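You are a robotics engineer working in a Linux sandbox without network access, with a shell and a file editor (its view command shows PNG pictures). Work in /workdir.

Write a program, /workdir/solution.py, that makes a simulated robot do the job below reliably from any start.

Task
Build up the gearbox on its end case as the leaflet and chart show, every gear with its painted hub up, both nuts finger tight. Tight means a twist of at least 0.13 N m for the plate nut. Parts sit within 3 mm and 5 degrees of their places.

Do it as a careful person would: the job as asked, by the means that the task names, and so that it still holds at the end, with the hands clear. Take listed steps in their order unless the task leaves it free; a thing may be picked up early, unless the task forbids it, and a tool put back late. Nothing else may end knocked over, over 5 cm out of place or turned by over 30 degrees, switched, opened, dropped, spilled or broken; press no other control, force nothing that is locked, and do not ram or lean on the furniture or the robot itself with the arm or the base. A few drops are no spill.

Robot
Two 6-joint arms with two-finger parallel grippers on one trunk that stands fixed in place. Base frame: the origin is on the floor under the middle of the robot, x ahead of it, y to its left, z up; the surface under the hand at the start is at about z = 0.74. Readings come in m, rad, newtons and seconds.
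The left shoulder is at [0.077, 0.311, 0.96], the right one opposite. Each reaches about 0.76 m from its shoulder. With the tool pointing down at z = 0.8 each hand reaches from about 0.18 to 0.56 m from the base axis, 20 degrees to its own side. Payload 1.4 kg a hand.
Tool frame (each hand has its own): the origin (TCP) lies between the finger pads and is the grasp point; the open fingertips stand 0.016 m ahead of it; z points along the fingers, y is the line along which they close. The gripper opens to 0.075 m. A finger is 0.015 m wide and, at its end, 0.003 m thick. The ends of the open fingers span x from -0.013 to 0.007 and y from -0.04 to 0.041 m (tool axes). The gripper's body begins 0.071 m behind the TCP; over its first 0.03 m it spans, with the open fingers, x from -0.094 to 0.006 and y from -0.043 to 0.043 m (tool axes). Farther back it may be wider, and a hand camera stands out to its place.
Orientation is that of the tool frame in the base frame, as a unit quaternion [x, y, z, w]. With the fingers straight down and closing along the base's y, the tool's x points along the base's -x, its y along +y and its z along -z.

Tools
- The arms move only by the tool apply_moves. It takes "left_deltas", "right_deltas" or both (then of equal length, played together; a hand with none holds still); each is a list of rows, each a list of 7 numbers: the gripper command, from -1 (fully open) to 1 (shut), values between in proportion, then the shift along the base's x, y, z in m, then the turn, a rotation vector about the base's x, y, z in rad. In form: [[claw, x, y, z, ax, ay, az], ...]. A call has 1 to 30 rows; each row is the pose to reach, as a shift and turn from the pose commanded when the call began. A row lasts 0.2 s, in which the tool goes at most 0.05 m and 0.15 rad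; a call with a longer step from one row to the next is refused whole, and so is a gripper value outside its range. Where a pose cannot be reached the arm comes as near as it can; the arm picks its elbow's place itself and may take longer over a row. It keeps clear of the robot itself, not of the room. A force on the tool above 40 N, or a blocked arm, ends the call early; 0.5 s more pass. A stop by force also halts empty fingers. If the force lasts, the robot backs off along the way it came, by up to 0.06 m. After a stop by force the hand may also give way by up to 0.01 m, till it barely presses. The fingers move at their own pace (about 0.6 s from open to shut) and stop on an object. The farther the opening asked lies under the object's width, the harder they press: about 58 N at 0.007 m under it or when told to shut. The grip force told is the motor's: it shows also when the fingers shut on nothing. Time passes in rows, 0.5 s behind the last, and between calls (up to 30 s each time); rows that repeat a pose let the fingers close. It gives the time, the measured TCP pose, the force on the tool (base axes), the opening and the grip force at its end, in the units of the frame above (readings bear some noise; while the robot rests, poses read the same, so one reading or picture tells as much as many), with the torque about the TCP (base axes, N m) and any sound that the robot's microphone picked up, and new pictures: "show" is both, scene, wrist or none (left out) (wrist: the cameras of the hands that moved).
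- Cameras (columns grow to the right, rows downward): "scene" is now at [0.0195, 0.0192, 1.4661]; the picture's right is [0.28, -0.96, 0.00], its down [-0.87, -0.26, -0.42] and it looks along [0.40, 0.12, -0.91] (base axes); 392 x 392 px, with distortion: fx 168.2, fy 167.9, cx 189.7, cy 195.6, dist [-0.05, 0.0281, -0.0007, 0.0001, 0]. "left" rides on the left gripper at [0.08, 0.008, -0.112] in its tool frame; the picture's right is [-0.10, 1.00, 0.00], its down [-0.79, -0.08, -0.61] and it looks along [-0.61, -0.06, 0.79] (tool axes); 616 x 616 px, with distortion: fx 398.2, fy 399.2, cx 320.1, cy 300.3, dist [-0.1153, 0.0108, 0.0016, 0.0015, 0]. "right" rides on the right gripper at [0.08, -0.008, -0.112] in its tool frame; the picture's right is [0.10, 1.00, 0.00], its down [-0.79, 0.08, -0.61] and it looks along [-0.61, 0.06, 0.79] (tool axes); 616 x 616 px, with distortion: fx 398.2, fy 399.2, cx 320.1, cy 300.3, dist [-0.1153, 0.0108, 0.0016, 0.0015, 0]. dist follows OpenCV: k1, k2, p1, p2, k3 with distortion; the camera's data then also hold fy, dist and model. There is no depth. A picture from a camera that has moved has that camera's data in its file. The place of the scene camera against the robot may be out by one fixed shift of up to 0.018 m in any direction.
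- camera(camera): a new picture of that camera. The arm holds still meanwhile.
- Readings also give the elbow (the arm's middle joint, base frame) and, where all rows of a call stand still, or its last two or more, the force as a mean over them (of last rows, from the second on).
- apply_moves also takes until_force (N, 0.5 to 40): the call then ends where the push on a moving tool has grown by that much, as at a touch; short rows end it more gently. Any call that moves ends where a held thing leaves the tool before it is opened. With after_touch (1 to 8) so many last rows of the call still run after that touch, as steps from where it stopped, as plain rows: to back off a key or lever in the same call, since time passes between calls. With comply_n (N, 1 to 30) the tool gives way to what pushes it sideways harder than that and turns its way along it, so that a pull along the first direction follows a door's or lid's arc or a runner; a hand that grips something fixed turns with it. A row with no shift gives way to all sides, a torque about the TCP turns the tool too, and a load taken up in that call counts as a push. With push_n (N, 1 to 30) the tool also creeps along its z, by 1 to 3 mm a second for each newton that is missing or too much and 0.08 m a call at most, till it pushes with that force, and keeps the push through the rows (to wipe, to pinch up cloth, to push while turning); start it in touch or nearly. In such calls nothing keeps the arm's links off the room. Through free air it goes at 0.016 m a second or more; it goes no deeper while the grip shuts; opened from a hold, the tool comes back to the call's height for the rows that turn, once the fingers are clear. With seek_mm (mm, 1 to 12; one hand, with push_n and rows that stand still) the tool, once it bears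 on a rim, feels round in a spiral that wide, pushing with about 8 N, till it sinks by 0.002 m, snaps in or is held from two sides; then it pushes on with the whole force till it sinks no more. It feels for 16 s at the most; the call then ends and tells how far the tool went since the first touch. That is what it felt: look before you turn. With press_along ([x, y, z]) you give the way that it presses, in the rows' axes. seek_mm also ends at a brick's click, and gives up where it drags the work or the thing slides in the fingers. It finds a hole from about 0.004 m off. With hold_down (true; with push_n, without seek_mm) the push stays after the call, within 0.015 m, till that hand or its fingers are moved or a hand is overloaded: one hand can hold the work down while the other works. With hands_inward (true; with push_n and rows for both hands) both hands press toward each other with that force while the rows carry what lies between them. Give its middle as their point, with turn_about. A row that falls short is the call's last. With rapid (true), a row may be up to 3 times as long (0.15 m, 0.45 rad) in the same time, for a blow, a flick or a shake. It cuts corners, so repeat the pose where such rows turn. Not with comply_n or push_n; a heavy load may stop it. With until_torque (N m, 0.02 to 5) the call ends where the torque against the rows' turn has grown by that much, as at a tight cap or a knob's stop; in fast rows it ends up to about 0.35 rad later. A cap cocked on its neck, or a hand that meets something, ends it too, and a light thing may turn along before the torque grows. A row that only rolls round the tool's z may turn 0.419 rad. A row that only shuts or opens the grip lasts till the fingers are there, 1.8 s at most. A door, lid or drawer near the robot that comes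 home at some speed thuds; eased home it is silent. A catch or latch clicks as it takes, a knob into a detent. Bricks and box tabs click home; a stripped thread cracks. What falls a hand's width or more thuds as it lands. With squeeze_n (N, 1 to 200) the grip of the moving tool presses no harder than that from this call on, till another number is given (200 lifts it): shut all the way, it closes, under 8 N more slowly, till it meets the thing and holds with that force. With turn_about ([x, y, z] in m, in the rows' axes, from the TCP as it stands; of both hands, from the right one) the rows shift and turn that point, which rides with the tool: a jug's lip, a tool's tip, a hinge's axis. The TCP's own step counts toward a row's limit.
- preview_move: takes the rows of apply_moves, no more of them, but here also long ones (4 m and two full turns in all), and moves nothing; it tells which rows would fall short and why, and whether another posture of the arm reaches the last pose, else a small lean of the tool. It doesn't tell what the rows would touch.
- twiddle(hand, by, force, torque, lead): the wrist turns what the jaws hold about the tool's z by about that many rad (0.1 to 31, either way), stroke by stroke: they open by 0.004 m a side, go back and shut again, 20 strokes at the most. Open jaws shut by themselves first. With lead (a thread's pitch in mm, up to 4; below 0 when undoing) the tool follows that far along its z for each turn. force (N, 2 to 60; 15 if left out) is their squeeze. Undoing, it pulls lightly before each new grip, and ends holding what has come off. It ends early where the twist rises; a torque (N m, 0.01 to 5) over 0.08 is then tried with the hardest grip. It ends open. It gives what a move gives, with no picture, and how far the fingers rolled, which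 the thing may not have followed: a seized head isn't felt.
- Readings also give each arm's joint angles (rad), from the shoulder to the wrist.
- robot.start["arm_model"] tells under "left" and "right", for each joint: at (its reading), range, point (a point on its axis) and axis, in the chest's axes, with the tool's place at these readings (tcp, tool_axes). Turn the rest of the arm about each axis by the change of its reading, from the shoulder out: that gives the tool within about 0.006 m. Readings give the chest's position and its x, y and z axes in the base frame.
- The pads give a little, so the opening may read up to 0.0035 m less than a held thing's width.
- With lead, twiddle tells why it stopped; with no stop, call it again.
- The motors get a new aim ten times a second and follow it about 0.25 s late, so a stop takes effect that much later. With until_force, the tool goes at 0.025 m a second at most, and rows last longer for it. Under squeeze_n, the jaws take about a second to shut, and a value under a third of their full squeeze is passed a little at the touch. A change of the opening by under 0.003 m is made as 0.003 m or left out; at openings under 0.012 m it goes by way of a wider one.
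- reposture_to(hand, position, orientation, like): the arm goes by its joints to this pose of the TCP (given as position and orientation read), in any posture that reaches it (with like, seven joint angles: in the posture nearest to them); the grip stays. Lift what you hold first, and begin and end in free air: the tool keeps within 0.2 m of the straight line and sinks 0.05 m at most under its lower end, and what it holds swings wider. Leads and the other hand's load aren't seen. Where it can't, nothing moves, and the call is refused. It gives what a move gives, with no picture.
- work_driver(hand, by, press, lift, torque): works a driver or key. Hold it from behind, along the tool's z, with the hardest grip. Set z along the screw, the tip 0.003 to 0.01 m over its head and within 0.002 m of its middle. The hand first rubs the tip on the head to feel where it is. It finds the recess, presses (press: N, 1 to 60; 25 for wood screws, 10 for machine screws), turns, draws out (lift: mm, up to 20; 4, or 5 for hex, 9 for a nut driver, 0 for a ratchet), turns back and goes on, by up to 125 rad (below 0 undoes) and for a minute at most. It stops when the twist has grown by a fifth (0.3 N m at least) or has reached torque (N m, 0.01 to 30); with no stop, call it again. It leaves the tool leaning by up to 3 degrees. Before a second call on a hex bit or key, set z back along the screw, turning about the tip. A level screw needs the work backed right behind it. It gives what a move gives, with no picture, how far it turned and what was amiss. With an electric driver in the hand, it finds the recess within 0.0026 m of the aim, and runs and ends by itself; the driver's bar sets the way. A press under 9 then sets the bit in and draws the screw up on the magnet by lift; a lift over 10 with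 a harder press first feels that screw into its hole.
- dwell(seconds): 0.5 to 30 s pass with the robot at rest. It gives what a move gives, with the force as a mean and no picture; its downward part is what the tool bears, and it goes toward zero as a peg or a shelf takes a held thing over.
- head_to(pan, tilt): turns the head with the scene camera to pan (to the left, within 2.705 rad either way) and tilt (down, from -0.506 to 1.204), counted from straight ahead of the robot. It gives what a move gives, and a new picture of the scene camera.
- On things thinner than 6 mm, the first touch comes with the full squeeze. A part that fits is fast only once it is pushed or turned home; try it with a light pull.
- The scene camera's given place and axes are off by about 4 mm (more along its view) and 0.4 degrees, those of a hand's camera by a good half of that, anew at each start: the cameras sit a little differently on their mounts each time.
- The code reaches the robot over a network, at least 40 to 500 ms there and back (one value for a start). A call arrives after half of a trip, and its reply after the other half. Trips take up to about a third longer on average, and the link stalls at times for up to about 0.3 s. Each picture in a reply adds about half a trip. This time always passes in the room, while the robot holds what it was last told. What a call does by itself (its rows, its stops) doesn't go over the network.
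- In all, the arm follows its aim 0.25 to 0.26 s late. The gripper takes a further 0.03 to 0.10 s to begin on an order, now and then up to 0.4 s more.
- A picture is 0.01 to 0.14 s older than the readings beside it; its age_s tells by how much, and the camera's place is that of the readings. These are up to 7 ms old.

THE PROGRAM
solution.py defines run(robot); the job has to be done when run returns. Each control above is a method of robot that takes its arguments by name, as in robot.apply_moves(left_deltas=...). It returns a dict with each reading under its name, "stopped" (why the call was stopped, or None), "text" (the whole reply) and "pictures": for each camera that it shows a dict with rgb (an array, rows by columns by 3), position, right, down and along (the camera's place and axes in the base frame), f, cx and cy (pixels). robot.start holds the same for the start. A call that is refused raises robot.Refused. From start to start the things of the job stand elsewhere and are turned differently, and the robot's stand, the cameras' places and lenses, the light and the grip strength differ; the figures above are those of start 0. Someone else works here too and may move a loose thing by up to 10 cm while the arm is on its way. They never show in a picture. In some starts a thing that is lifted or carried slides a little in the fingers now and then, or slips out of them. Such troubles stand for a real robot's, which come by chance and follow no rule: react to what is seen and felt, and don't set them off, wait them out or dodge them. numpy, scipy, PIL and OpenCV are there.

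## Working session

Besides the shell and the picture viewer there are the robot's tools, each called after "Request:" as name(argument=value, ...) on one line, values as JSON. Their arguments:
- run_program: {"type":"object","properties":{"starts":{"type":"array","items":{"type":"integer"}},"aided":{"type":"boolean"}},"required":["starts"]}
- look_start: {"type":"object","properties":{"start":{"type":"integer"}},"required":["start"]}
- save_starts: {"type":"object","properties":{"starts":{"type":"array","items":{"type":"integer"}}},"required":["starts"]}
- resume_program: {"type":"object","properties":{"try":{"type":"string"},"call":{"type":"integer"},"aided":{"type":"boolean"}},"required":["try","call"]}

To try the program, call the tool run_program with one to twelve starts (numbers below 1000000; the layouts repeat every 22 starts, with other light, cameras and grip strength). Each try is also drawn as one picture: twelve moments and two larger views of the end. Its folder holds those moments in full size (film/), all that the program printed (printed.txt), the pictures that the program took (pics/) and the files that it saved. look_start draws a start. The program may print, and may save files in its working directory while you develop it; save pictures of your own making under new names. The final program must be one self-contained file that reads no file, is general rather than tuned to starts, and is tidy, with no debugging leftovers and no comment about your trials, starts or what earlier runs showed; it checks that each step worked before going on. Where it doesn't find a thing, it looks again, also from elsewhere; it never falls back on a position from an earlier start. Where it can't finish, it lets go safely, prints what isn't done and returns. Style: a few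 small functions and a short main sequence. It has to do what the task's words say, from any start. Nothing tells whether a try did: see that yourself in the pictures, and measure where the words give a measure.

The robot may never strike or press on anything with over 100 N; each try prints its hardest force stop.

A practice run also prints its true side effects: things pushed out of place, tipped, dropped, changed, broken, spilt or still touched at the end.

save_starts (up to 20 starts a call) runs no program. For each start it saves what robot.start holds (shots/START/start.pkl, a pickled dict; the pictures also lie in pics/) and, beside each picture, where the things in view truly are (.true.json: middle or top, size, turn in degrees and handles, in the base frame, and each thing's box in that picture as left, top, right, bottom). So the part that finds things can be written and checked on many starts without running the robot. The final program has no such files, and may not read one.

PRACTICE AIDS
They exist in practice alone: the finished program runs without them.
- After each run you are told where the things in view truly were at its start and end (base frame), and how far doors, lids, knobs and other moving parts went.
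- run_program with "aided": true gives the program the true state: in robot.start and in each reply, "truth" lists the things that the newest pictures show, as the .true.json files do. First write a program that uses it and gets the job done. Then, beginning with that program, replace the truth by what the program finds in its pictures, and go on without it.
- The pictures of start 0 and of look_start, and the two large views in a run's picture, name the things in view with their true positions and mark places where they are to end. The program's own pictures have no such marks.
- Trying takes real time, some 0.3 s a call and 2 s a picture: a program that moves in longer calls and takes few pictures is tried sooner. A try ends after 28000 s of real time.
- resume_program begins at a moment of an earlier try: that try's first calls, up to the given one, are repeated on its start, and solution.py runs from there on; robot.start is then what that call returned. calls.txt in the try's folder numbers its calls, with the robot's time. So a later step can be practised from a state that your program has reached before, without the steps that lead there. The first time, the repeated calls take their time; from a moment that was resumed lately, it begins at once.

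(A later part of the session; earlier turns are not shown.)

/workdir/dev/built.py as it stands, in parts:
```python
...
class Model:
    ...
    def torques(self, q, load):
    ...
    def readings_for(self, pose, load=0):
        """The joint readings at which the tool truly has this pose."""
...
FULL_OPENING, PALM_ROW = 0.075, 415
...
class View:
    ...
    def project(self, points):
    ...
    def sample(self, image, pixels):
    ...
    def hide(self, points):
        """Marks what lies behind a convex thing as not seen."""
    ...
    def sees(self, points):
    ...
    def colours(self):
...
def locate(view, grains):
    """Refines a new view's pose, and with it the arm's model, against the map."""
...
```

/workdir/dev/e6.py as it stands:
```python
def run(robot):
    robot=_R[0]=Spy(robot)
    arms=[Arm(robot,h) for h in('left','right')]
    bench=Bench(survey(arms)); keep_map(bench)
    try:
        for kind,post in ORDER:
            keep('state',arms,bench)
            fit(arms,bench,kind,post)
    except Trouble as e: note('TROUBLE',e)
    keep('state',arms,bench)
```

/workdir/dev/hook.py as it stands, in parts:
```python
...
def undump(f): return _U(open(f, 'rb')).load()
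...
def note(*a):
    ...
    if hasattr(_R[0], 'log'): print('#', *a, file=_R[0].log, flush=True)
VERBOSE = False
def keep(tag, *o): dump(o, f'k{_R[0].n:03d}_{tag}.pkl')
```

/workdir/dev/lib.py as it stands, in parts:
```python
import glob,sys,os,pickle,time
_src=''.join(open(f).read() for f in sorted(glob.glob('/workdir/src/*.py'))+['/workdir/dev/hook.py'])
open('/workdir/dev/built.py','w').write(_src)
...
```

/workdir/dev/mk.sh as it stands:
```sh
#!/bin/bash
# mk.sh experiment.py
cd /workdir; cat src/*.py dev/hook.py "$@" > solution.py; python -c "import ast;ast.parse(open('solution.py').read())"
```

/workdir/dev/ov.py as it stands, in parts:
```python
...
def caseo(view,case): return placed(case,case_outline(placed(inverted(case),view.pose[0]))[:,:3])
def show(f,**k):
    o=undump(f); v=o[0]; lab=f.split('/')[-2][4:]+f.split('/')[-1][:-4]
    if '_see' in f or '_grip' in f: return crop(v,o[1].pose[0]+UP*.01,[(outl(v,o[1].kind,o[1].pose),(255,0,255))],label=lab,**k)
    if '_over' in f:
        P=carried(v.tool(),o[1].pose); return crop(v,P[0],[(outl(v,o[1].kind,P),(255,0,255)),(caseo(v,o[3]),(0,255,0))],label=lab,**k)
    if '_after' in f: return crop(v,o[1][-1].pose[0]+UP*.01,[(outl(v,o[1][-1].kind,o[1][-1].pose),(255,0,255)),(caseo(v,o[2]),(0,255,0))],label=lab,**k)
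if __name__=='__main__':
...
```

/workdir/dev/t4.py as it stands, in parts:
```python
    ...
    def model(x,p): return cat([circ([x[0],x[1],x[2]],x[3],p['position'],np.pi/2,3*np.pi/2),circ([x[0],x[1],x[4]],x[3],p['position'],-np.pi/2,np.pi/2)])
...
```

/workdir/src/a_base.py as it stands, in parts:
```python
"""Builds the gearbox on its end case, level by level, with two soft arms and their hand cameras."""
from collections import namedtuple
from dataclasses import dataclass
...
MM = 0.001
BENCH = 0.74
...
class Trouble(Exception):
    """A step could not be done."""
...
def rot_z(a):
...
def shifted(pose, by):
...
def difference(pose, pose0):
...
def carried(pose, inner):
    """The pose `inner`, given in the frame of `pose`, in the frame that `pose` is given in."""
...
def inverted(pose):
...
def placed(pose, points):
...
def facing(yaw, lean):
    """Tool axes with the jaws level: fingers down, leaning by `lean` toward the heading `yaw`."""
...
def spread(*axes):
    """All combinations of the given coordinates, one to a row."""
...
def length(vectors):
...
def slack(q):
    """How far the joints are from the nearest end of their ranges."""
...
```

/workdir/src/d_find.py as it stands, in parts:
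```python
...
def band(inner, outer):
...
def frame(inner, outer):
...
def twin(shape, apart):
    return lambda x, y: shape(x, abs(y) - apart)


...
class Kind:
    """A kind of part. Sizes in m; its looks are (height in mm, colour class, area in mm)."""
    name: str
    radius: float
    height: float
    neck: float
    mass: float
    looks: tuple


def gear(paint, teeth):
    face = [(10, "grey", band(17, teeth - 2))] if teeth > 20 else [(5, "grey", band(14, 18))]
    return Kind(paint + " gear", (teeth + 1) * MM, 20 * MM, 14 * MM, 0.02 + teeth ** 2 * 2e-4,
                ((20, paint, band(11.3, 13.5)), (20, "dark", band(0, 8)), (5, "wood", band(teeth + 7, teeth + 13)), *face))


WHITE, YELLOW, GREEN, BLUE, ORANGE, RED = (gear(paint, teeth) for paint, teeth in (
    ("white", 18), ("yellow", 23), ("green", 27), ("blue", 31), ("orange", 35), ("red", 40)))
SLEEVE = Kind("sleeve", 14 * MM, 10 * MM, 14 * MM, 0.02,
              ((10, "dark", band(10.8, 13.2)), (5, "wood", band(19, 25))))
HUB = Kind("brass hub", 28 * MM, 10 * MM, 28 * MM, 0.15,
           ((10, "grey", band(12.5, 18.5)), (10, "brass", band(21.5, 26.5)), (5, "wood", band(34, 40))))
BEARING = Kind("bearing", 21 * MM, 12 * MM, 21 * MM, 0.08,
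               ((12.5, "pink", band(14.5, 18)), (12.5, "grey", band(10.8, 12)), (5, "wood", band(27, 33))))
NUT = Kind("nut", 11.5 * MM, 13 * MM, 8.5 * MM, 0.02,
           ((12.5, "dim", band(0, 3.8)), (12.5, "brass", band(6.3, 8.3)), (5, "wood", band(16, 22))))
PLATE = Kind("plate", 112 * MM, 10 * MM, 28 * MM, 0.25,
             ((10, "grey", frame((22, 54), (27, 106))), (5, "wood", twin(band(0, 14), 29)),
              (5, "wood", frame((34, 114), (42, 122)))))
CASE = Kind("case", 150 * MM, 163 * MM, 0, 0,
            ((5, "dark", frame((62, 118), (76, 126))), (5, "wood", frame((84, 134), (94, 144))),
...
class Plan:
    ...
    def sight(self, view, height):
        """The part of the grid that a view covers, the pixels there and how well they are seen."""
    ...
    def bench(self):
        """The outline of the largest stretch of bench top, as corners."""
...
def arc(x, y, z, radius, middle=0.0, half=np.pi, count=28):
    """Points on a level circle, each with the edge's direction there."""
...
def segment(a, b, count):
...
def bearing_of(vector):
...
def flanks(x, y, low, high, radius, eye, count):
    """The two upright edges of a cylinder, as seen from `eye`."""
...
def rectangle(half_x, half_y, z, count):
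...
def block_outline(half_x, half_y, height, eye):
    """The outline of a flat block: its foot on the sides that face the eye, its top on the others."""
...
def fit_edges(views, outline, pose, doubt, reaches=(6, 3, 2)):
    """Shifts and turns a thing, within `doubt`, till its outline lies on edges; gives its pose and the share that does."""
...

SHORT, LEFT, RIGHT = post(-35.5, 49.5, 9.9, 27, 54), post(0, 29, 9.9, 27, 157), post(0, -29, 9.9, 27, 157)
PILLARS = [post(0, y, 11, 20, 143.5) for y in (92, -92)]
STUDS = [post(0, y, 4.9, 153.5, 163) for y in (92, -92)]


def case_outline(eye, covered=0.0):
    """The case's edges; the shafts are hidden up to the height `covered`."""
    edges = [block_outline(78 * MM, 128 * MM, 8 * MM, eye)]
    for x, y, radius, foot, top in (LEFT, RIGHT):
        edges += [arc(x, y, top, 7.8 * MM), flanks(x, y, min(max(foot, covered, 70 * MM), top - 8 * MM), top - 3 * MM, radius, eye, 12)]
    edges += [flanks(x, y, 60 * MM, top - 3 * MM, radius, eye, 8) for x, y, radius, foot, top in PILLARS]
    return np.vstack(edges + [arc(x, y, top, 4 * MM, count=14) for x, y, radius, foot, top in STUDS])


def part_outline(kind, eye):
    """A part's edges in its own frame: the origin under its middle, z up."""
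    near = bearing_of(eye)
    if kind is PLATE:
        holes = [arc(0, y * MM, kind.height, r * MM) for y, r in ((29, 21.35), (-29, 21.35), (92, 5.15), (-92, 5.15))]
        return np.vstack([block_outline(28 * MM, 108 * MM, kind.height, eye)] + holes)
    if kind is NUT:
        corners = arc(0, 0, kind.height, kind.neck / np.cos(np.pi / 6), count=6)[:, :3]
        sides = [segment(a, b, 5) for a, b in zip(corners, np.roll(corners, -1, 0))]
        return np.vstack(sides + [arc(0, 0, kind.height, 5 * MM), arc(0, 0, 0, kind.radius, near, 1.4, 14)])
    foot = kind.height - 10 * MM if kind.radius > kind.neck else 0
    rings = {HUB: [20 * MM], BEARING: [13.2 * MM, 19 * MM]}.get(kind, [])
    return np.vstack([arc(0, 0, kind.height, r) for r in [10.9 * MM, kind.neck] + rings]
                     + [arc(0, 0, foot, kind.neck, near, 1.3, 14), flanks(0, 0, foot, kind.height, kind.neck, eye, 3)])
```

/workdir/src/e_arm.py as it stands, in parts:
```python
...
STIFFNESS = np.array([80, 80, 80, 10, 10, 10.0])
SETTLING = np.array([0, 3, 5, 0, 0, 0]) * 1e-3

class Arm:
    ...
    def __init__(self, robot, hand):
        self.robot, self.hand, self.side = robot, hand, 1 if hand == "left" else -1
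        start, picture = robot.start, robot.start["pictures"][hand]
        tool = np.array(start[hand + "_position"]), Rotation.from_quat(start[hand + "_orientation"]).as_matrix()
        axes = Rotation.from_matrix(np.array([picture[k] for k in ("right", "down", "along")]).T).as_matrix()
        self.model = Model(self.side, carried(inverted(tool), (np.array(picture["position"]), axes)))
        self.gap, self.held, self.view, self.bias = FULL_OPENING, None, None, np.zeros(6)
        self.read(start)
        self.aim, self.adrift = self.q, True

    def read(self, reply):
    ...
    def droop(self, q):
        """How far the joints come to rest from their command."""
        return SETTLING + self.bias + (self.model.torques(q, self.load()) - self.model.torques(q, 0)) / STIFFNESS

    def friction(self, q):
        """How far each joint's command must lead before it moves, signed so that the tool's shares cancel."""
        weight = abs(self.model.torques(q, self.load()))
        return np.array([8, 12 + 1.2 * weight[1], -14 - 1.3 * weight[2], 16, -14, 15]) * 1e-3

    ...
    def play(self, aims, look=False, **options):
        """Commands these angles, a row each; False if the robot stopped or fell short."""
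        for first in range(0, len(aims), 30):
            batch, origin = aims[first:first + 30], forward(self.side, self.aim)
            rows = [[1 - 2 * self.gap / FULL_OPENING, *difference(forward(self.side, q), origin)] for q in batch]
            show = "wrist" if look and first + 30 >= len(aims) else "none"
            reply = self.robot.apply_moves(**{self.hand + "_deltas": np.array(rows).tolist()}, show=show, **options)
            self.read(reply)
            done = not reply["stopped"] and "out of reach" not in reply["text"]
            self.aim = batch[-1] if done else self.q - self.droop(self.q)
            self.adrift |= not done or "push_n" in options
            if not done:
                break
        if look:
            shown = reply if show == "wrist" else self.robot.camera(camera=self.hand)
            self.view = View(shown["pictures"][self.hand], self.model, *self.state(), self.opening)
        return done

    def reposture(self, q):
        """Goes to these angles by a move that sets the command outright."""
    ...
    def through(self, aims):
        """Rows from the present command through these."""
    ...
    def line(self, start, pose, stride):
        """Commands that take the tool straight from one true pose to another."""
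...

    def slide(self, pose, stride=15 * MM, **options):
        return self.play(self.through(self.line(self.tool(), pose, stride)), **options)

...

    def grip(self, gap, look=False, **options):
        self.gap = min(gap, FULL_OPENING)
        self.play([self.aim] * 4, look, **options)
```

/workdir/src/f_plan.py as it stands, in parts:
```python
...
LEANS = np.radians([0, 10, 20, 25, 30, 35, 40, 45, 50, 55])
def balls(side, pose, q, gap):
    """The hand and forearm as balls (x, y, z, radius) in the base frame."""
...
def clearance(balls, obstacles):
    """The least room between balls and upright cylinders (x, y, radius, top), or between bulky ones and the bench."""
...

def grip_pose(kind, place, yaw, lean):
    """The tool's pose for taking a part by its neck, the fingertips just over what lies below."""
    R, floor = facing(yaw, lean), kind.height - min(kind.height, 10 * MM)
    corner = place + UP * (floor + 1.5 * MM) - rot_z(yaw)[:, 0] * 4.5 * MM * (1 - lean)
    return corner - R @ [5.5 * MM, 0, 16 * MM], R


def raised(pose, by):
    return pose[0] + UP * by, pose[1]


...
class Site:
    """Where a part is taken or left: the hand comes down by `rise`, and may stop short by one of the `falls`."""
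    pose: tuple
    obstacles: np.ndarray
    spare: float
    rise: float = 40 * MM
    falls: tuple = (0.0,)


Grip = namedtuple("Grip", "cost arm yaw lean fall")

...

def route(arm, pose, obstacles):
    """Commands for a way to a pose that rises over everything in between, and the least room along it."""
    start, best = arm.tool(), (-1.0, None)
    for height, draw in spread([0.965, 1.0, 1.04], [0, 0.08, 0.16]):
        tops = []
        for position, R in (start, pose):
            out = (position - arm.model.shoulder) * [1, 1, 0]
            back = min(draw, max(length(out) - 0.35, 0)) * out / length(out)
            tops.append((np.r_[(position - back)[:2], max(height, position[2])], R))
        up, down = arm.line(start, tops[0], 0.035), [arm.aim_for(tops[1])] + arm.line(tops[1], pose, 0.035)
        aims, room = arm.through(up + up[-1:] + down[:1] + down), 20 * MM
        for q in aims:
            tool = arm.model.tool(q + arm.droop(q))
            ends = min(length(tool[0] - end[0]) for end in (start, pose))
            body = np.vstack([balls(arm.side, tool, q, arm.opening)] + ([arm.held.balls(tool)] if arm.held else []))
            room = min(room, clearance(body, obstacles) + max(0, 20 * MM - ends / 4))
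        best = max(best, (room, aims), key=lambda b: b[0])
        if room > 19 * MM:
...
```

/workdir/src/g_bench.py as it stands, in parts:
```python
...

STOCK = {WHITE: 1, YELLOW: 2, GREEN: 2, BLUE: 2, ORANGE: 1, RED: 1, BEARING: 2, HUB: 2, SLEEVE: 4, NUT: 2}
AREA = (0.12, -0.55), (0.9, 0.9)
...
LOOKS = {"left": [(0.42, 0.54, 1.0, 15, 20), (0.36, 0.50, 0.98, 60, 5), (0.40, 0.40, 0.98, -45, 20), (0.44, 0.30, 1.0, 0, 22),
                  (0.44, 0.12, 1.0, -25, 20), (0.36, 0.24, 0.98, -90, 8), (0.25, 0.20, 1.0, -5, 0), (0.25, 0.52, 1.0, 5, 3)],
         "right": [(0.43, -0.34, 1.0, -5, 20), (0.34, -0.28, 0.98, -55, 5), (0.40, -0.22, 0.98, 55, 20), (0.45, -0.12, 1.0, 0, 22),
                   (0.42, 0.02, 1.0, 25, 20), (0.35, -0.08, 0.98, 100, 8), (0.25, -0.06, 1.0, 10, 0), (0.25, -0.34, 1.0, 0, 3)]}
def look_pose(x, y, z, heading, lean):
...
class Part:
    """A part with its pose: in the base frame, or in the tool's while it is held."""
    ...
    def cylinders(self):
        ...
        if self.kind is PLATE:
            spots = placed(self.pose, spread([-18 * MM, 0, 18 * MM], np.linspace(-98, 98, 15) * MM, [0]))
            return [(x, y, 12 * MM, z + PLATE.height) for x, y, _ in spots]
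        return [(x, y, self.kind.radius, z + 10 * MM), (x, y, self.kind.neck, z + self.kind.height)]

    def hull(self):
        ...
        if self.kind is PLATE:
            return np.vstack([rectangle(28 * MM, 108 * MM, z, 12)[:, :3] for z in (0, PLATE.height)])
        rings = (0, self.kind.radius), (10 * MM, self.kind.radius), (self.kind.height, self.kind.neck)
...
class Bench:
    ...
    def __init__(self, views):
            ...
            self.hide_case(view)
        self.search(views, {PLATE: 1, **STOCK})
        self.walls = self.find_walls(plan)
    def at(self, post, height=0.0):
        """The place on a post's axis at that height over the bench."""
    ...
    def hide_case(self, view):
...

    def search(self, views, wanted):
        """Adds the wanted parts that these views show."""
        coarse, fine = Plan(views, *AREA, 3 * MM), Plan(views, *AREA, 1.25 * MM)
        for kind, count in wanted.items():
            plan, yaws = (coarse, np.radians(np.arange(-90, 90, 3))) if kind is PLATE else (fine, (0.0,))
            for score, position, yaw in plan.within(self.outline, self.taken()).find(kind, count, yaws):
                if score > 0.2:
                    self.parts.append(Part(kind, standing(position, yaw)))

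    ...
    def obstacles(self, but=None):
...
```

View /workdir/pics/m.png

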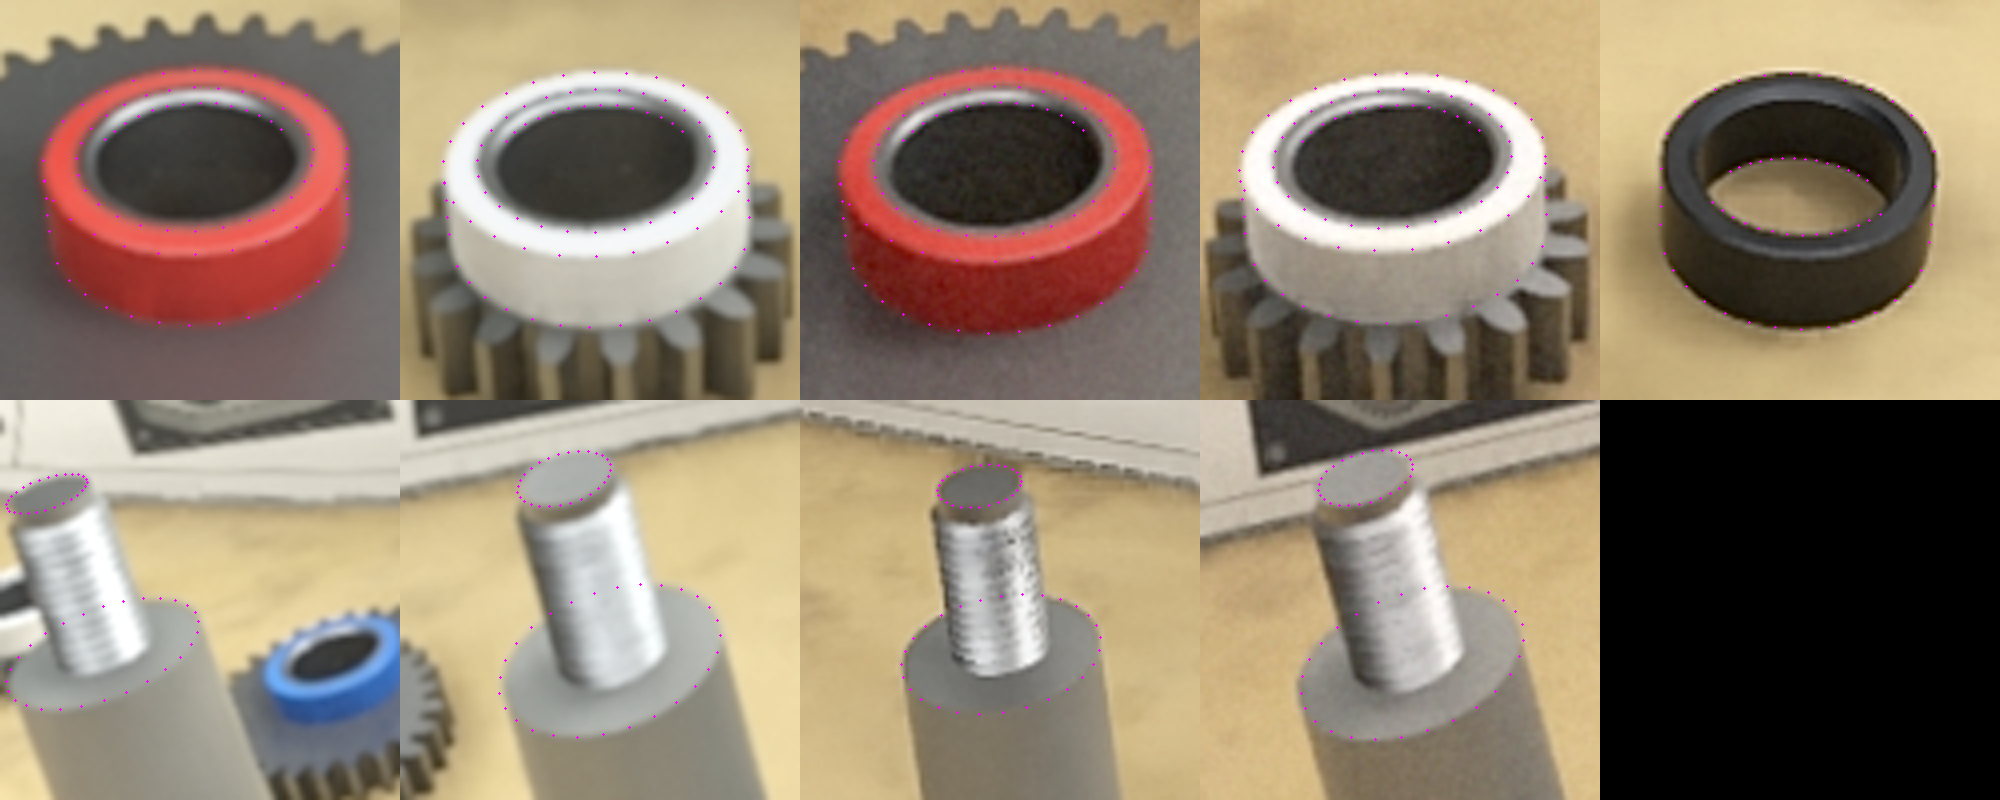

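```bash
cd /workdir && grep -h -o "\['.*\]$" runs/00[67]_start0/printed.txt | sort | uniq -c | cut -c1-330 | head -4; python - <<'E'
def sub(f,a,b):
    s=open(f).read(); assert a in s,(f,a); open(f,'w').write(s.replace(a,b))
f='src/d_find.py'
sub(f,'''    """A kind of part. Sizes in m; its looks are (height in mm, colour class, area in mm)."""
    name: str
    radius: float
    height: float
    neck: float
''','''    """A kind of part: it is held by its neck, above its floor. Its looks are (height, colour class, area) in mm."""
    name: str
    radius: float
    height: float
    neck: float
    floor: float
''')
sub(f,'''    face = [(10, "grey", band(17, teeth - 2))] if teeth > 20 else [(5, "grey", band(14, 18))]
    return Kind(paint + " gear", (teeth + 1) * MM, 20 * MM, 14 * MM, 0.02 + teeth ** 2 * 2e-4,
                ((20, paint, band(11.3, 13.5)), (20, "dark", band(0, 8)), (5, "wood", band(teeth + 7, teeth + 13)), *face))
''','''    neck, floor, face = (15, 10, (10, "grey", band(17, teeth - 2))) if teeth > 20 else (teeth, 0, (5, "grey", band(14, 18)))
    return Kind(paint + " gear", (teeth + 1) * MM, 20 * MM, neck * MM, floor * MM, teeth ** 2 * 2.4e-4,
                ((20, paint, band(12.4, 14.8)), (20, "dark", band(0, 8)), (5, "wood", band(teeth + 7, teeth + 13)), face))
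''')
sub(f,'14 * MM, 10 * MM, 14 * MM, 0.02','14 * MM, 10 * MM, 14 * MM, 0, 0.02')
sub(f,'28 * MM, 10 * MM, 28 * MM, 0.15','28 * MM, 10 * MM, 28 * MM, 0, 0.15')
sub(f,'21 * MM, 12 * MM, 21 * MM, 0.08','21 * MM, 12 * MM, 21 * MM, 0, 0.08')
sub(f,'13 * MM, 8.5 * MM, 0.02','13 * MM, 8.5 * MM, 3.5 * MM, 0.02')
sub(f,'''112 * MM, 10 * MM, 28 * MM, 0.25,
             ((10, "grey", frame((22, 54), (27, 106))), (5, "wood", twin(band(0, 14), 29)),
              (5, "wood", frame((34, 114), (42, 122)))))''','''112 * MM, 10 * MM, 28 * MM, 0, 0.25,
             ((10, "grey", frame((54, 22), (106, 27))), (5, "wood", twin(band(0, 14), 29)),
              (5, "wood", frame((114, 34), (122, 42)))))''')
sub(f,'shape(x, abs(y) - apart)','shape(abs(x) - apart, y)')
sub(f,'163 * MM, 0, 0,','163 * MM, 0, 0, 0,')
sub(f,'post(-35.5, 49.5, 9.9, 27, 54), post(0, 29, 9.9, 27, 157), post(0, -29, 9.9, 27, 157)','post(-35.5, 49.5, 9.9, 30, 54), post(0, 29, 9.9, 30, 157), post(0, -29, 9.9, 30, 157)')
sub(f,'post(0, y, 11, 20, 143.5)','post(0, y, 11, 20, 143)')
sub(f,'post(0, y, 4.9, 153.5, 163)','post(0, y, 4.9, 153, 163)')
s=open(f).read()
s=s[:s.index('def case_outline')]+'''def case_outline(eye, covered=0.0):
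    """The case's edges; the long shafts are hidden up to the height `covered`."""
    edges = [block_outline(78 * MM, 128 * MM, 8 * MM, eye)]
    for x, y, radius, foot, top in (LEFT, RIGHT):
        edges += [arc(x, y, top, 7.85 * MM), flanks(x, y, np.clip(covered, 70 * MM, top - 5 * MM), top - 3 * MM, radius, eye, 12)]
    for x, y, radius, foot, top in PILLARS:
        edges += [arc(x, y, top, 10 * MM, bearing_of(eye[:2] - (x, y)), 2.2), arc(x, y, STUDS[0].top, 4 * MM, count=14)]
    return np.vstack(edges + ([] if covered > SHORT.top else [arc(SHORT.x, SHORT.y, SHORT.top, 7.85 * MM)]))


def part_outline(kind, eye):
    """A part's edges in its own frame: the origin under its middle, z up."""
    near = bearing_of(eye)

    def ring(z, radius, side=0, half=np.pi, x=0):
        return arc(x * MM, 0, z * MM, radius * MM, near + side * np.pi, half, int(9 * half))

    if kind is PLATE:
        holes = [ring(10, radius, x=x) for x, radius in ((29, 21.35), (-29, 21.35), (92, 5.15), (-92, 5.15))]
        return np.vstack([block_outline(108 * MM, 28 * MM, kind.height, eye)] + holes)
    if kind is NUT:
        corners = arc(0, 0, kind.height, kind.neck / np.cos(np.pi / 6), count=6)[:, :3]
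        sides = [segment(a, b, 5) for a, b in zip(corners, np.roll(corners, -1, 0))]
        return np.vstack(sides + [ring(13, 5), ring(0, 11.5, 0, 1.4)])
    if kind is SLEEVE:
        edges, wall = [ring(9.85, 13.8, 1, 1.5), ring(9.85, 10.9, 0, 0.9)], (0.6, 9.85, 13.8)
    elif kind is HUB:
        edges, wall = [ring(10, 10.9), ring(10, 20), ring(10, 28)], (0, 10, 28)
    elif kind is BEARING:
        edges, wall = [ring(12, 10.9), ring(12, 13.2), ring(12, 19), ring(12, 21, 1, 1.5)], (0.3, 12, 21)
    else:
        edges, wall = [ring(20, 15.3), ring(20, 12), ring(19.15, 10.25, 1, 1.2)], (11.6, 20, 15.3)
    return np.vstack(edges + [ring(wall[0], wall[2], 0, 1.3), flanks(0, 0, *np.array(wall) * MM, eye, 5)])


def likeliest(view, outline, pose, moves):
    """The one of these shifts and turns of a thing that puts its outline on the most edges."""
    edges = outline(placed(inverted(pose), view.pose[0]))
    points, ways = edges[:, :3] @ pose[1].T, edges[:, 3:] @ pose[1].T
    along = view.project(pose[0] + points + ways * 1e-4) - view.project(pose[0] + points)
    along /= length(along)[:, None] + 1e-12
    moved = points @ Rotation.from_rotvec(moves[:, 3:]).as_matrix().transpose(0, 2, 1) + (pose[0] + moves[:, :3])[:, None]
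    pixels = view.project(moved.reshape(-1, 3)).reshape(len(moves), -1, 2)
    image = cv2.GaussianBlur(np.sqrt(view.colours()), (0, 0), 0.8) / 8
    across, down = (view.sample(cv2.Sobel(image, -1, *way) * view.clear[..., None], pixels) for way in ((1, 0), (0, 1)))
    slope = length(down * along[:, :1] - across * along[:, 1:])
    return shifted(pose, moves[np.tanh(slope / 0.025).mean(1).argmax()])


def measure(view, part, pose, moves, doubt):
    """Where a part lies in a close picture, at or near this pose, and the share of its outline that was found."""
    def outline(eye):
        return part_outline(part.kind, eye)

    stayed = fit_edges([view], outline, pose, doubt, (4, 3, 2))
    moved = fit_edges([view], outline, likeliest(view, outline, pose, moves), np.array(doubt) * 2, (3, 2, 2))
    return moved if moved[1] > stayed[1] + 0.08 else stayed


'''
open(f,'w').write(s)
f='src/g_bench.py'
sub(f,"spread([-18 * MM, 0, 18 * MM], np.linspace(-98, 98, 15) * MM, [0])","spread(np.linspace(-98, 98, 15) * MM, [-18 * MM, 0, 18 * MM], [0])")
sub(f,"rectangle(28 * MM, 108 * MM, z, 12)","rectangle(108 * MM, 28 * MM, z, 12)")
sub(f,"(x, y, self.kind.neck, z + self.kind.height)]","(x, y, min(self.kind.neck, 15 * MM), z + self.kind.height)]")
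f='src/e_arm.py'
s=open(f).read()
a=s.index("    def slide(");b=s.index("    def grip(")
s=s[:a]+'''    def slide(self, pose, stride=15 * MM, fade=8, **options):
        """Goes straight to a pose, with a quiver that keeps the joints from sticking and fades at the end."""
        aims = self.through(self.line(self.tool(), pose, stride))
        aims += aims[-1:] * (len(aims) % 2)
        strengths = np.r_[[2.1] * len(aims), np.linspace(2.1, 1.3, fade), 0]
        quiver = [self.friction(aims[-1]) * strength * (-1) ** k for k, strength in enumerate(strengths)]
        return self.play(list(np.array(aims + aims[-1:] * (fade + 1)) + quiver), **options)

'''+s[b:]
s=s.replace("SETTLING = np.array([0, 3, 5, 0, 0, 0])","SETTLING = np.array([0, 4, 4, 0, 1, 0])")
s=s.replace("self.gap, self.held, self.view, self.bias = FULL_OPENING, None, None, np.zeros(6)","self.gap, self.held, self.view = FULL_OPENING, None, None").replace("SETTLING + self.bias + ","SETTLING + ")
s=s.replace("else self.q - self.droop(self.q)\n","else self.q\n")
s=s.replace('''    def grip(self, gap, look=False, **options):
        self.gap = min(gap, FULL_OPENING)
        self.play([self.aim] * 4, look, **options)''','''    def grip(self, gap, **options):
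        self.gap = min(gap, FULL_OPENING)
        self.play([self.aim] * 3, **options)''')
s=s.replace("return np.array([8, 12 + 1.2 * weight[1], -14 - 1.3 * weight[2], 16, -14, 15]) * 1e-3","return np.array([8, 12 + 1.2 * weight[1], -14 - 1.3 * weight[2], 16, -14, 15]) * 1e-3")
open(f,'w').write(s)
f='src/f_plan.py'
s=open(f).read()
a=s.index("def grip_pose(");b=s.index("def raised(")
s=s[:a]+'''def in_hand(kind, lean):
    """A part's pose in the tool's frame when it is held with this lean, the fingertips on its floor."""
    R = facing(0, lean)
    return inverted((np.array([3.5 * MM * (lean - 0.9), 0, kind.floor]) - R @ [5.5 * MM, 0, 16 * MM], R))


def holding(inner, place, yaw):
    """The tool's pose at which a held part stands upright at a place."""
    return carried((place, rot_z(yaw)), inverted(inner))


'''+s[b:]
a=s.index("Grip = namedtuple");b=s.index("def route(")
s=s[:a]+'''Grip = namedtuple("Grip", "cost arm inner yaw fall")


def cheapest(grips):
    return min(grips, key=lambda grip: grip.cost)


def strain(arm, pose):
    """How awkward a pose is for the arm."""
    q = arm.model.readings_for(pose)
    return 0.05 / slack(q) + (q[4] - np.pi / 2) ** 2 + 0.1 * q[5] ** 2 if slack(q) > 0.05 else np.inf


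def best_grip(arm, kind, inner, site):
    """The best heading for an arm that holds a part so at a site; its cost is infinite if there is none."""
    place, tries, best = site.pose[0], [], Grip(np.inf, arm, inner, 0, 0)
    yaws = bearing_of(place - arm.model.shoulder) + np.radians(np.arange(-105, 106, 7.5))
    if site.flats:
        yaws = bearing_of(site.pose[1][:, 0]) + np.arange(site.flats) * 2 * np.pi / site.flats
    lean = np.arccos(-inner[1][2, 2])
    for yaw in yaws:
        pose = holding(inner, place, yaw)
        tries.append((max(strain(arm, raised(pose, by)) for by in (0, site.rise)) + 2.5 * (lean - 0.4) ** 2, yaw, pose))
    for cost, yaw, pose in sorted(tries, key=lambda t: t[0]):
        for fall in site.falls:
            if cost + 20 * fall + 0.4 < best.cost:
                low = raised(pose, fall)
                room = clearance(balls(arm.side, low, arm.model.readings_for(low), 2 * kind.neck + site.spare), site.obstacles)
                if room > 3 * MM:
                    best = cheapest([best, Grip(cost + 20 * fall + 4 * MM / min(room, 10 * MM), arm, inner, yaw, fall)])
    return best


def grips(arms, kind, site):
    """The possible ways to hold a part at a site, the best first."""
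    ways = [best_grip(arm, kind, in_hand(kind, lean), site) for arm in arms for lean in LEANS]
    return sorted((grip for grip in ways if grip.cost < np.inf), key=lambda grip: grip.cost)


'''+s[b:]
s=s.replace('''    """Where a part is taken or left: the hand comes down by `rise`, and may stop short by one of the `falls`."""
    pose: tuple
    obstacles: np.ndarray
    spare: float
''','''    """Where a part is taken or left. The jaws open by `spare` and meet one of its `flats`, if it has any;
    the hand comes down by `rise`, and may stop short by one of the `falls`."""
    pose: tuple
    obstacles: np.ndarray
    spare: float
    flats: int = 0
''')
s=s.replace("aims, room = arm.through(up + up[-1:] + down[:1] + down), 20 * MM","aims, room = arm.through(up + down[:1] + down), 20 * MM")
open(f,'w').write(s)
E
cat > src/h_work.py <<'E'
# ---------------------------------------------------------------- taking and placing parts

HOVER = 14 * MM
STEPS = np.arange(-8, 8.1, 0.8) * MM
ORDER = [(YELLOW, SHORT), (RED, RIGHT), (WHITE, LEFT), (HUB, RIGHT), (SLEEVE, LEFT), (ORANGE, RIGHT), (YELLOW, LEFT),
         (SLEEVE, RIGHT), (SLEEVE, LEFT), (BLUE, RIGHT), (GREEN, LEFT), (HUB, RIGHT), (SLEEVE, LEFT), (GREEN, RIGHT),
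         (BLUE, LEFT), (BEARING, RIGHT), (BEARING, LEFT)]


def travel(arm, bench, pose, look=True):
    """Takes the hand over everything to a pose, and there a picture."""
    if arm.adrift:
        arm.play(arm.through(arm.line(arm.tool(), raised(arm.tool(), max(0.96 - arm.tool()[0][2], 0)), 0.035)))
        arm.reposture(arm.aim)
    room, aims = route(arm, pose, bench.obstacles())
    if room < 19 * MM:
        note('  room', room * 1e3)
    if room < 6 * MM:
        raise Trouble(f"the {arm.hand} arm has no free way")
    done = arm.play(aims + aims[-1:], look)
    check_grip(arm)
    if not done:
        raise Trouble(f"the {arm.hand} arm was stopped on its way")
    if look:
        orient(arm, bench)


def check_grip(arm):
    if arm.held and arm.opening < 2 * arm.held.kind.neck - 7 * MM:
        kind, arm.held = arm.held.kind, None
        raise Trouble(f"the {kind.name} slipped out")


def park(arm, bench):
    rest = look_pose(*LOOKS[arm.hand][-1])
    if length(arm.tool()[0] - rest[0]) > 0.04:
        travel(arm, bench, rest, look=False)
    arm.adrift = True


def orient(arm, bench):
    """Places the arm's newest picture on the map."""
    view, clear = arm.view, arm.view.clear.copy()
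    bench.hide_case(view)
    if arm.held:
        view.hide(arm.held.balls(view.tool())[:, :3])
    before = view.tool()
    count = locate(view, bench.grains)
    view.clear = clear
    note('   loc', count, difference(view.tool(), before) * 1e3)


def loose_site(bench, part):
    return Site(part.pose, bench.obstacles(part), 12 * MM, {PLATE: 2, NUT: 6}.get(part.kind, 0))


def post_site(bench, post):
    seat = bench.seat(post)
    falls = np.arange(4 * MM, np.clip(post.top - seat - 10 * MM, 5 * MM, 55 * MM), 8 * MM)
    return Site((bench.at(post, seat), bench.case[1]), bench.obstacles(), 10 * MM, 0, post.top + HOVER - seat, tuple(falls))


def pick(bench, part, grip):
    """Takes a loose part, after a close look at it."""
    arm, kind = grip.arm, part.kind
    arm.gap = 2 * kind.neck + 12 * MM
    travel(arm, bench, raised(holding(grip.inner, part.pose[0], grip.yaw), 40 * MM))
    keep('see', arm.view, part)
    pose, share = measure(arm.view, part, part.pose, spread(STEPS, STEPS, *[[0]] * 4), [2 * MM, 2 * MM, 0.4 * MM, 0, 0, 0])
    note('   see %.2f' % share, (pose[0] - part.pose[0]) * 1e3)
    bench.parts.remove(part)
    if share < 0.4:
        raise Trouble(f"the {kind.name} is not where it was")
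    low = holding(grip.inner, pose[0], grip.yaw)
    arm.slide(raised(low, -2.5 * MM), 7 * MM, 6)
    arm.grip(0)
    off = difference(arm.tool(), low)
    note('   down', off * 1e3, 'width %.1f' % (arm.opening * 1e3), arm.reply[arm.hand + '_force'])
    if abs(arm.opening - 2 * kind.neck + 1.5 * MM) > 3 * MM or off[2] > 4 * MM:
        raise Trouble(f"the {kind.name} was not gripped well")
    position, R = carried(inverted(arm.tool()), (pose[0], rot_z(grip.yaw)))
    arm.held = Part(kind, (position * [1, 0, 1], R))


def aim_over(arm, bench):
    """Measures the held part and the case in one picture; gives the case's pose as that picture has it."""
    view, tool = arm.view, arm.view.tool()
    keep('over', view, arm.held, bench.case, bench.seat(LEFT))
    slips = spread(STEPS, [0], STEPS, [0], np.linspace(-0.5, 0.5, 11), [0]) @ block_diag(tool[1], tool[1]).T
    pose, share = measure(view, arm.held, carried(tool, arm.held.pose), slips, [1 * MM] * 3 + [0.012] * 3)
    inner = carried(inverted(tool), pose)
    change = difference(inner, arm.held.pose)
    if share > 0.4:
        arm.held.pose = inner
    view.hide(arm.held.balls(tool)[:, :3])
    case, seen = fit_edges([view], lambda eye: case_outline(eye, bench.seat(RIGHT)), bench.case, [1 * MM] * 3 + [0.002] * 3, (4, 3, 2))
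    note('   held %.2f' % share, change * 1e3, 'case %.2f' % seen, difference(case, bench.case) * 1e3)
    return case if seen > 0.3 else bench.case


def thread(bench, post, grip):
    """Puts the held part on a shaft, takes it as far down as the hand can follow, and lets it go."""
    arm, kind, seat = grip.arm, grip.arm.held.kind, bench.seat(post)

    def pose_at(case, height):
        return holding(arm.held.pose, placed(case, [post.x, post.y, height]), grip.yaw)

    for attempt in range(4):
        travel(arm, bench, pose_at(bench.case, post.top + HOVER))
        case = aim_over(arm, bench)
        if DROOP:
            arm.slide(pose_at(case, post.top + HOVER), fade=12)
            note('   droop', kind.name, arm.side, np.r_[arm.q - arm.aim, arm.model.torques(arm.q, 1) - arm.model.torques(arm.q, 0)].round(4).tolist())
        on = pose_at(case, post.top - 11 * MM)
        arm.slide(on, 3 * MM, 4)
        check_grip(arm)
        off = difference(arm.tool(), on)
        note('   on', off * 1e3, arm.reply[arm.hand + '_force'])
        if off[2] < 6 * MM:
            break
        arm.slide(pose_at(case, post.top + HOVER), 8 * MM, 0)
    else:
        raise Trouble(f"the {kind.name} did not go on its shaft")
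    low, clear = pose_at(case, seat + grip.fall), pose_at(case, post.top + HOVER)
    arm.slide(low, 10 * MM, 4)
    note('   low', difference(arm.tool(), low) * 1e3, arm.reply[arm.hand + '_force'])
    arm.held = None
    arm.grip(2 * kind.neck + 10 * MM, look=True)
    part = Part(kind, (placed(case, [post.x, post.y, seat]), case[1]))
    keep('after', arm.view, [part], case)
    arm.view.hide(placed(case, np.vstack([arc(post.x, post.y, z, post.radius)[:, :3] for z in (seat + kind.height, post.top + 0.01)])))
    pose, share = measure(arm.view, part, part.pose, spread([0], [0], np.arange(-10, 60, 0.5) * MM, *[[0]] * 3), [1 * MM] * 3 + [0] * 3)
    note('   seat %.2f' % share, (pose[0] - part.pose[0]) * 1e3)
    bench.built.append(Part(kind, (bench.at(post, seat), bench.case[1])))
    arm.slide(clear, 20 * MM, 0)


def look_again(arms, bench, near):
    """Looks for what is missing: first round a place, then all over the bench."""
    sights = sorted(zip(bench.grains, [(arm, look) for arm in arms for look in LOOKS[arm.hand]]),
                    key=lambda sight: length(sight[0].view.pose[0] - near) + 1 - sight[0].view.sees(near[None])[0])
    views = []
    for batch in (sights[:2], sights[2:5], sights[5:]):
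        for _, (arm, look) in sorted(batch, key=lambda sight: sight[1][0].side) if bench.missing() else []:
            make_way(arms, bench, arm)
            arm.gap = FULL_OPENING
            travel(arm, bench, look_pose(*look))
            bench.hide_case(arm.view)
            views.append(arm.view)
        if bench.missing():
            keep('look', views, bench)
            bench.search(views)


def make_way(arms, bench, arm):
    for other in arms:
        if other is not arm:
            park(other, bench)


def fit(arms, bench, kind, post):
    for attempt in range(6):
        puts = grips(arms, kind, post_site(bench, post))
        ways = [(take.cost + put.cost, part, take, put) for part in bench.parts if part.kind is kind
                for put in puts for take in [best_grip(put.arm, kind, put.inner, loose_site(bench, part))]]
        cost, part, take, put = min(ways, key=lambda way: way[0], default=(np.inf,) * 4)
        if cost == np.inf:
            raise Trouble(f"no way to fit the {kind.name}")
        arm = take.arm
        note('  >', kind.name, arm.hand, 'cost %.1f' % cost, np.degrees([np.arccos(-take.inner[1][2, 2]), take.yaw, put.yaw]), 'fall', put.fall * 1e3)
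        make_way(arms, bench, arm)
        try:
            pick(bench, part, take)
            return thread(bench, post, put)
        except Trouble as trouble:
            note(trouble)
            if arm.held:
                raise
            arm.grip(2 * kind.neck + 12 * MM)
            look_again(arms, bench, np.r_[arm.tool()[0][:2], BENCH])
    raise Trouble(f"the {kind.name} could not be fitted")


E
python - <<'E'
def sub(f,a,b):
    s=open(f).read(); assert a in s,(f,a); open(f,'w').write(s.replace(a,b))
f='/workdir/src/g_bench.py'
sub(f,"STOCK = {WHITE","STOCK = {PLATE: 1, WHITE")
sub(f,"self.search(views, {PLATE: 1, **STOCK})","self.search(views)")
sub(f,'''    def search(self, views, wanted):
        """Adds the wanted parts that these views show."""''','''    def missing(self):
        """How many parts of each kind are unaccounted for."""
        return Counter(STOCK) - Counter(part.kind for part in self.parts + self.built)

    def search(self, views):
        """Adds the missing parts that these views show."""''')
sub(f,"wanted.items()","self.missing().items()")
sub(f,"                if score > 0.2:\n","                note('   found', kind.name, '%.2f' % score, position * 1e3)\n                if score > 0.2:\n")
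sub('/workdir/src/a_base.py','import namedtuple','import Counter, namedtuple')
sub('/workdir/dev/hook.py','VERBOSE = False','VERBOSE = False; DROOP = False')
sub('/workdir/dev/e6.py','def run(robot):','DROOP=True\ndef run(robot):')
sub('/workdir/dev/ov.py',"caseo(v,o[3])","caseo(v,o[2])")
E
dev/mk.sh dev/e6.py
cat > dev/t20.py <<'E'
import sys; sys.path.insert(0,'/workdir/dev')
from ov import *
np.set_printoptions(precision=1,suppress=True,linewidth=200)
for f in sorted(glob.glob('runs/011_start*/k*_see.pkl')):
    v,p=undump(f); t=time.time(); pose,share=measure(v,p,p.pose,spread(STEPS,STEPS,*[[0]]*4),[2*MM,2*MM,.4*MM,0,0,0]); print(f[9:],p.kind.name,'%.2f'%share,(pose[0]-p.pose[0])*1e3,round(time.time()-t,2))
for f in sorted(glob.glob('runs/011_start*/k*_over.pkl')):
    v,held,clear,case,post=undump(f); v.clear=clear; tool=v.tool(); t=time.time()
    slips = spread(STEPS, [0], STEPS, [0], np.linspace(-0.5, 0.5, 11), [0]) @ block_diag(tool[1], tool[1]).T
    pose,share=measure(v,held,carried(tool,held.pose),slips,[1*MM]*3+[.012]*3); v.hide(held.balls(tool)[:,:3])
    c,seen=fit_edges([v],case_outline,case,[1*MM]*3+[.002]*3,(4,3,2))
    print(f[9:],held.kind.name,'%.2f'%share,difference(pose,carried(tool,held.pose))*1e3,'%.2f'%seen,difference(c,case)*1e3,round(time.time()-t,2))
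E
python dev/t20.py
```

```text
      1 ['right hand out of reach, approached as far as the arm can: row 1 (row 1: the arm would meet the other arm; short by 0.0 m and 0.105 rad)']
      1 ['right hand out of reach, approached as far as the arm can: row 11 (row 11: joint 4 at its end (1 is at the shoulder); short by 0.008 m and 0.122 rad)']
      1 ['right hand out of reach, approached as far as the arm can: row 17 (row 17: joint 6 at its end (1 is at the shoulder); short by 0.001 m and 0.122 rad)']
      1 ['right hand out of reach, approached as far as the arm can: row 6 (row 6: the arm would meet the other arm; short by 0.0 m and 0.122 rad)']
start0/k020_see.pkl yellow gear 0.57 [-0.2  0.3  0. ] 0.06
start0/k030_see.pkl red gear 0.59 [-0.5 -0.8  0. ] 0.05
start0/k040_see.pkl white gear 0.72 [0.2 0.  0.1] 0.05
start0/k050_see.pkl brass hub 0.00 [0. 0. 0.] 0.05
start8/k020_see.pkl yellow gear 0.67 [ 0.6 -0.5  0.3] 0.05
start8/k030_see.pkl red gear 0.69 [-0.4 -0.2 -0.1] 0.05
start8/k043_see.pkl white gear 0.71 [-0.3 -0.  -0.1] 0.06
start8/k054_see.pkl brass hub 0.78 [ 0.3  0.1 -0.1] 0.06
start8/k064_see.pkl sleeve 0.93 [ 2.8 -0.9 -0. ] 0.06
start0/k024_over.pkl yellow gear 0.44 [ 0.8 -1.9 -2.4 43.1 71.6 -0.1] 0.37 [ 1.3 -0.3 -0.7  1.6  0.   0.6] 0.18
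start0/k034_over.pkl red gear 0.47 [-0.   0.1  0.  -1.5 -5.4 -0. ] 0.66 [-0.4 -0.4 -0.3  0.9  1.6  1. ] 0.14
start0/k044_over.pkl white gear 0.27 [ 0.3  0.1  0.5  2.8  0.2 -0. ] 0.68 [-0.2 -0.1 -0.3  0.5  1.8  0.3] 0.15
start8/k024_over.pkl yellow gear 0.54 [ 0.8 -0.2 -9.9 38.5 91.6 -0.8] 0.53 [-0.4  0.8 -0.2 -0.1 -0.7  0.2] 0.14
start8/k036_over.pkl red gear 0.21 [ -3.   -0.6 -10.8  47.1 406.4 -16.8] 0.74 [ 0.   0.5 -0.4  0.   1.8  0.2] 0.15
start8/k047_over.pkl white gear 0.59 [ 0.4  0.   0.6 -1.5  1.7  0. ] 0.74 [-0.6  0.4  0.1  0.6  1.2  0.1] 0.14
start8/k058_over.pkl brass hub 0.67 [  0.    0.1  -0.3 -26.    6.4  -0. ] 0.71 [ 0.3  0.5 -0.3  0.2  0.9  0.3] 0.17
start8/k068_over.pkl sleeve 0.87 [   4.     0.6   -0.1   45.6 -299.9    1.5] 0.77 [ 0.2  0.3 -0.5 -0.6  1.5 -0.5] 0.1
```

```bash
cd /workdir && python - <<'E'
def sub(f,a,b):
    s=open(f).read(); assert a in s,(f,a); open(f,'w').write(s.replace(a,b))
sub('src/d_find.py','''    return np.vstack(edges + [ring(wall[0]''','''    if eye[2] - kind.height < 0.12 * length(eye):
        edges = [ring(wall[1], wall[2], 0, 1.4)]
    return np.vstack(edges + [ring(wall[0]''')
E
python dev/t20.py | grep 'yellow'; dev/mk.sh dev/e6.py
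```

```text
start0/k020_see.pkl yellow gear 0.57 [-0.2  0.3  0. ] 0.06
start8/k020_see.pkl yellow gear 0.67 [ 0.6 -0.5  0.3] 0.06
start0/k024_over.pkl yellow gear 0.32 [-0.1  0.2 -0.5 -0.7 -6.4 -0. ] 0.37 [ 1.3 -0.3 -0.7  1.6  0.   0.6] 0.1
start8/k024_over.pkl yellow gear 0.56 [-0.1 -0.   0.1  1.2 -0.2 -0. ] 0.53 [-0.4  0.8 -0.2 -0.1 -0.7  0.2] 0.08
```

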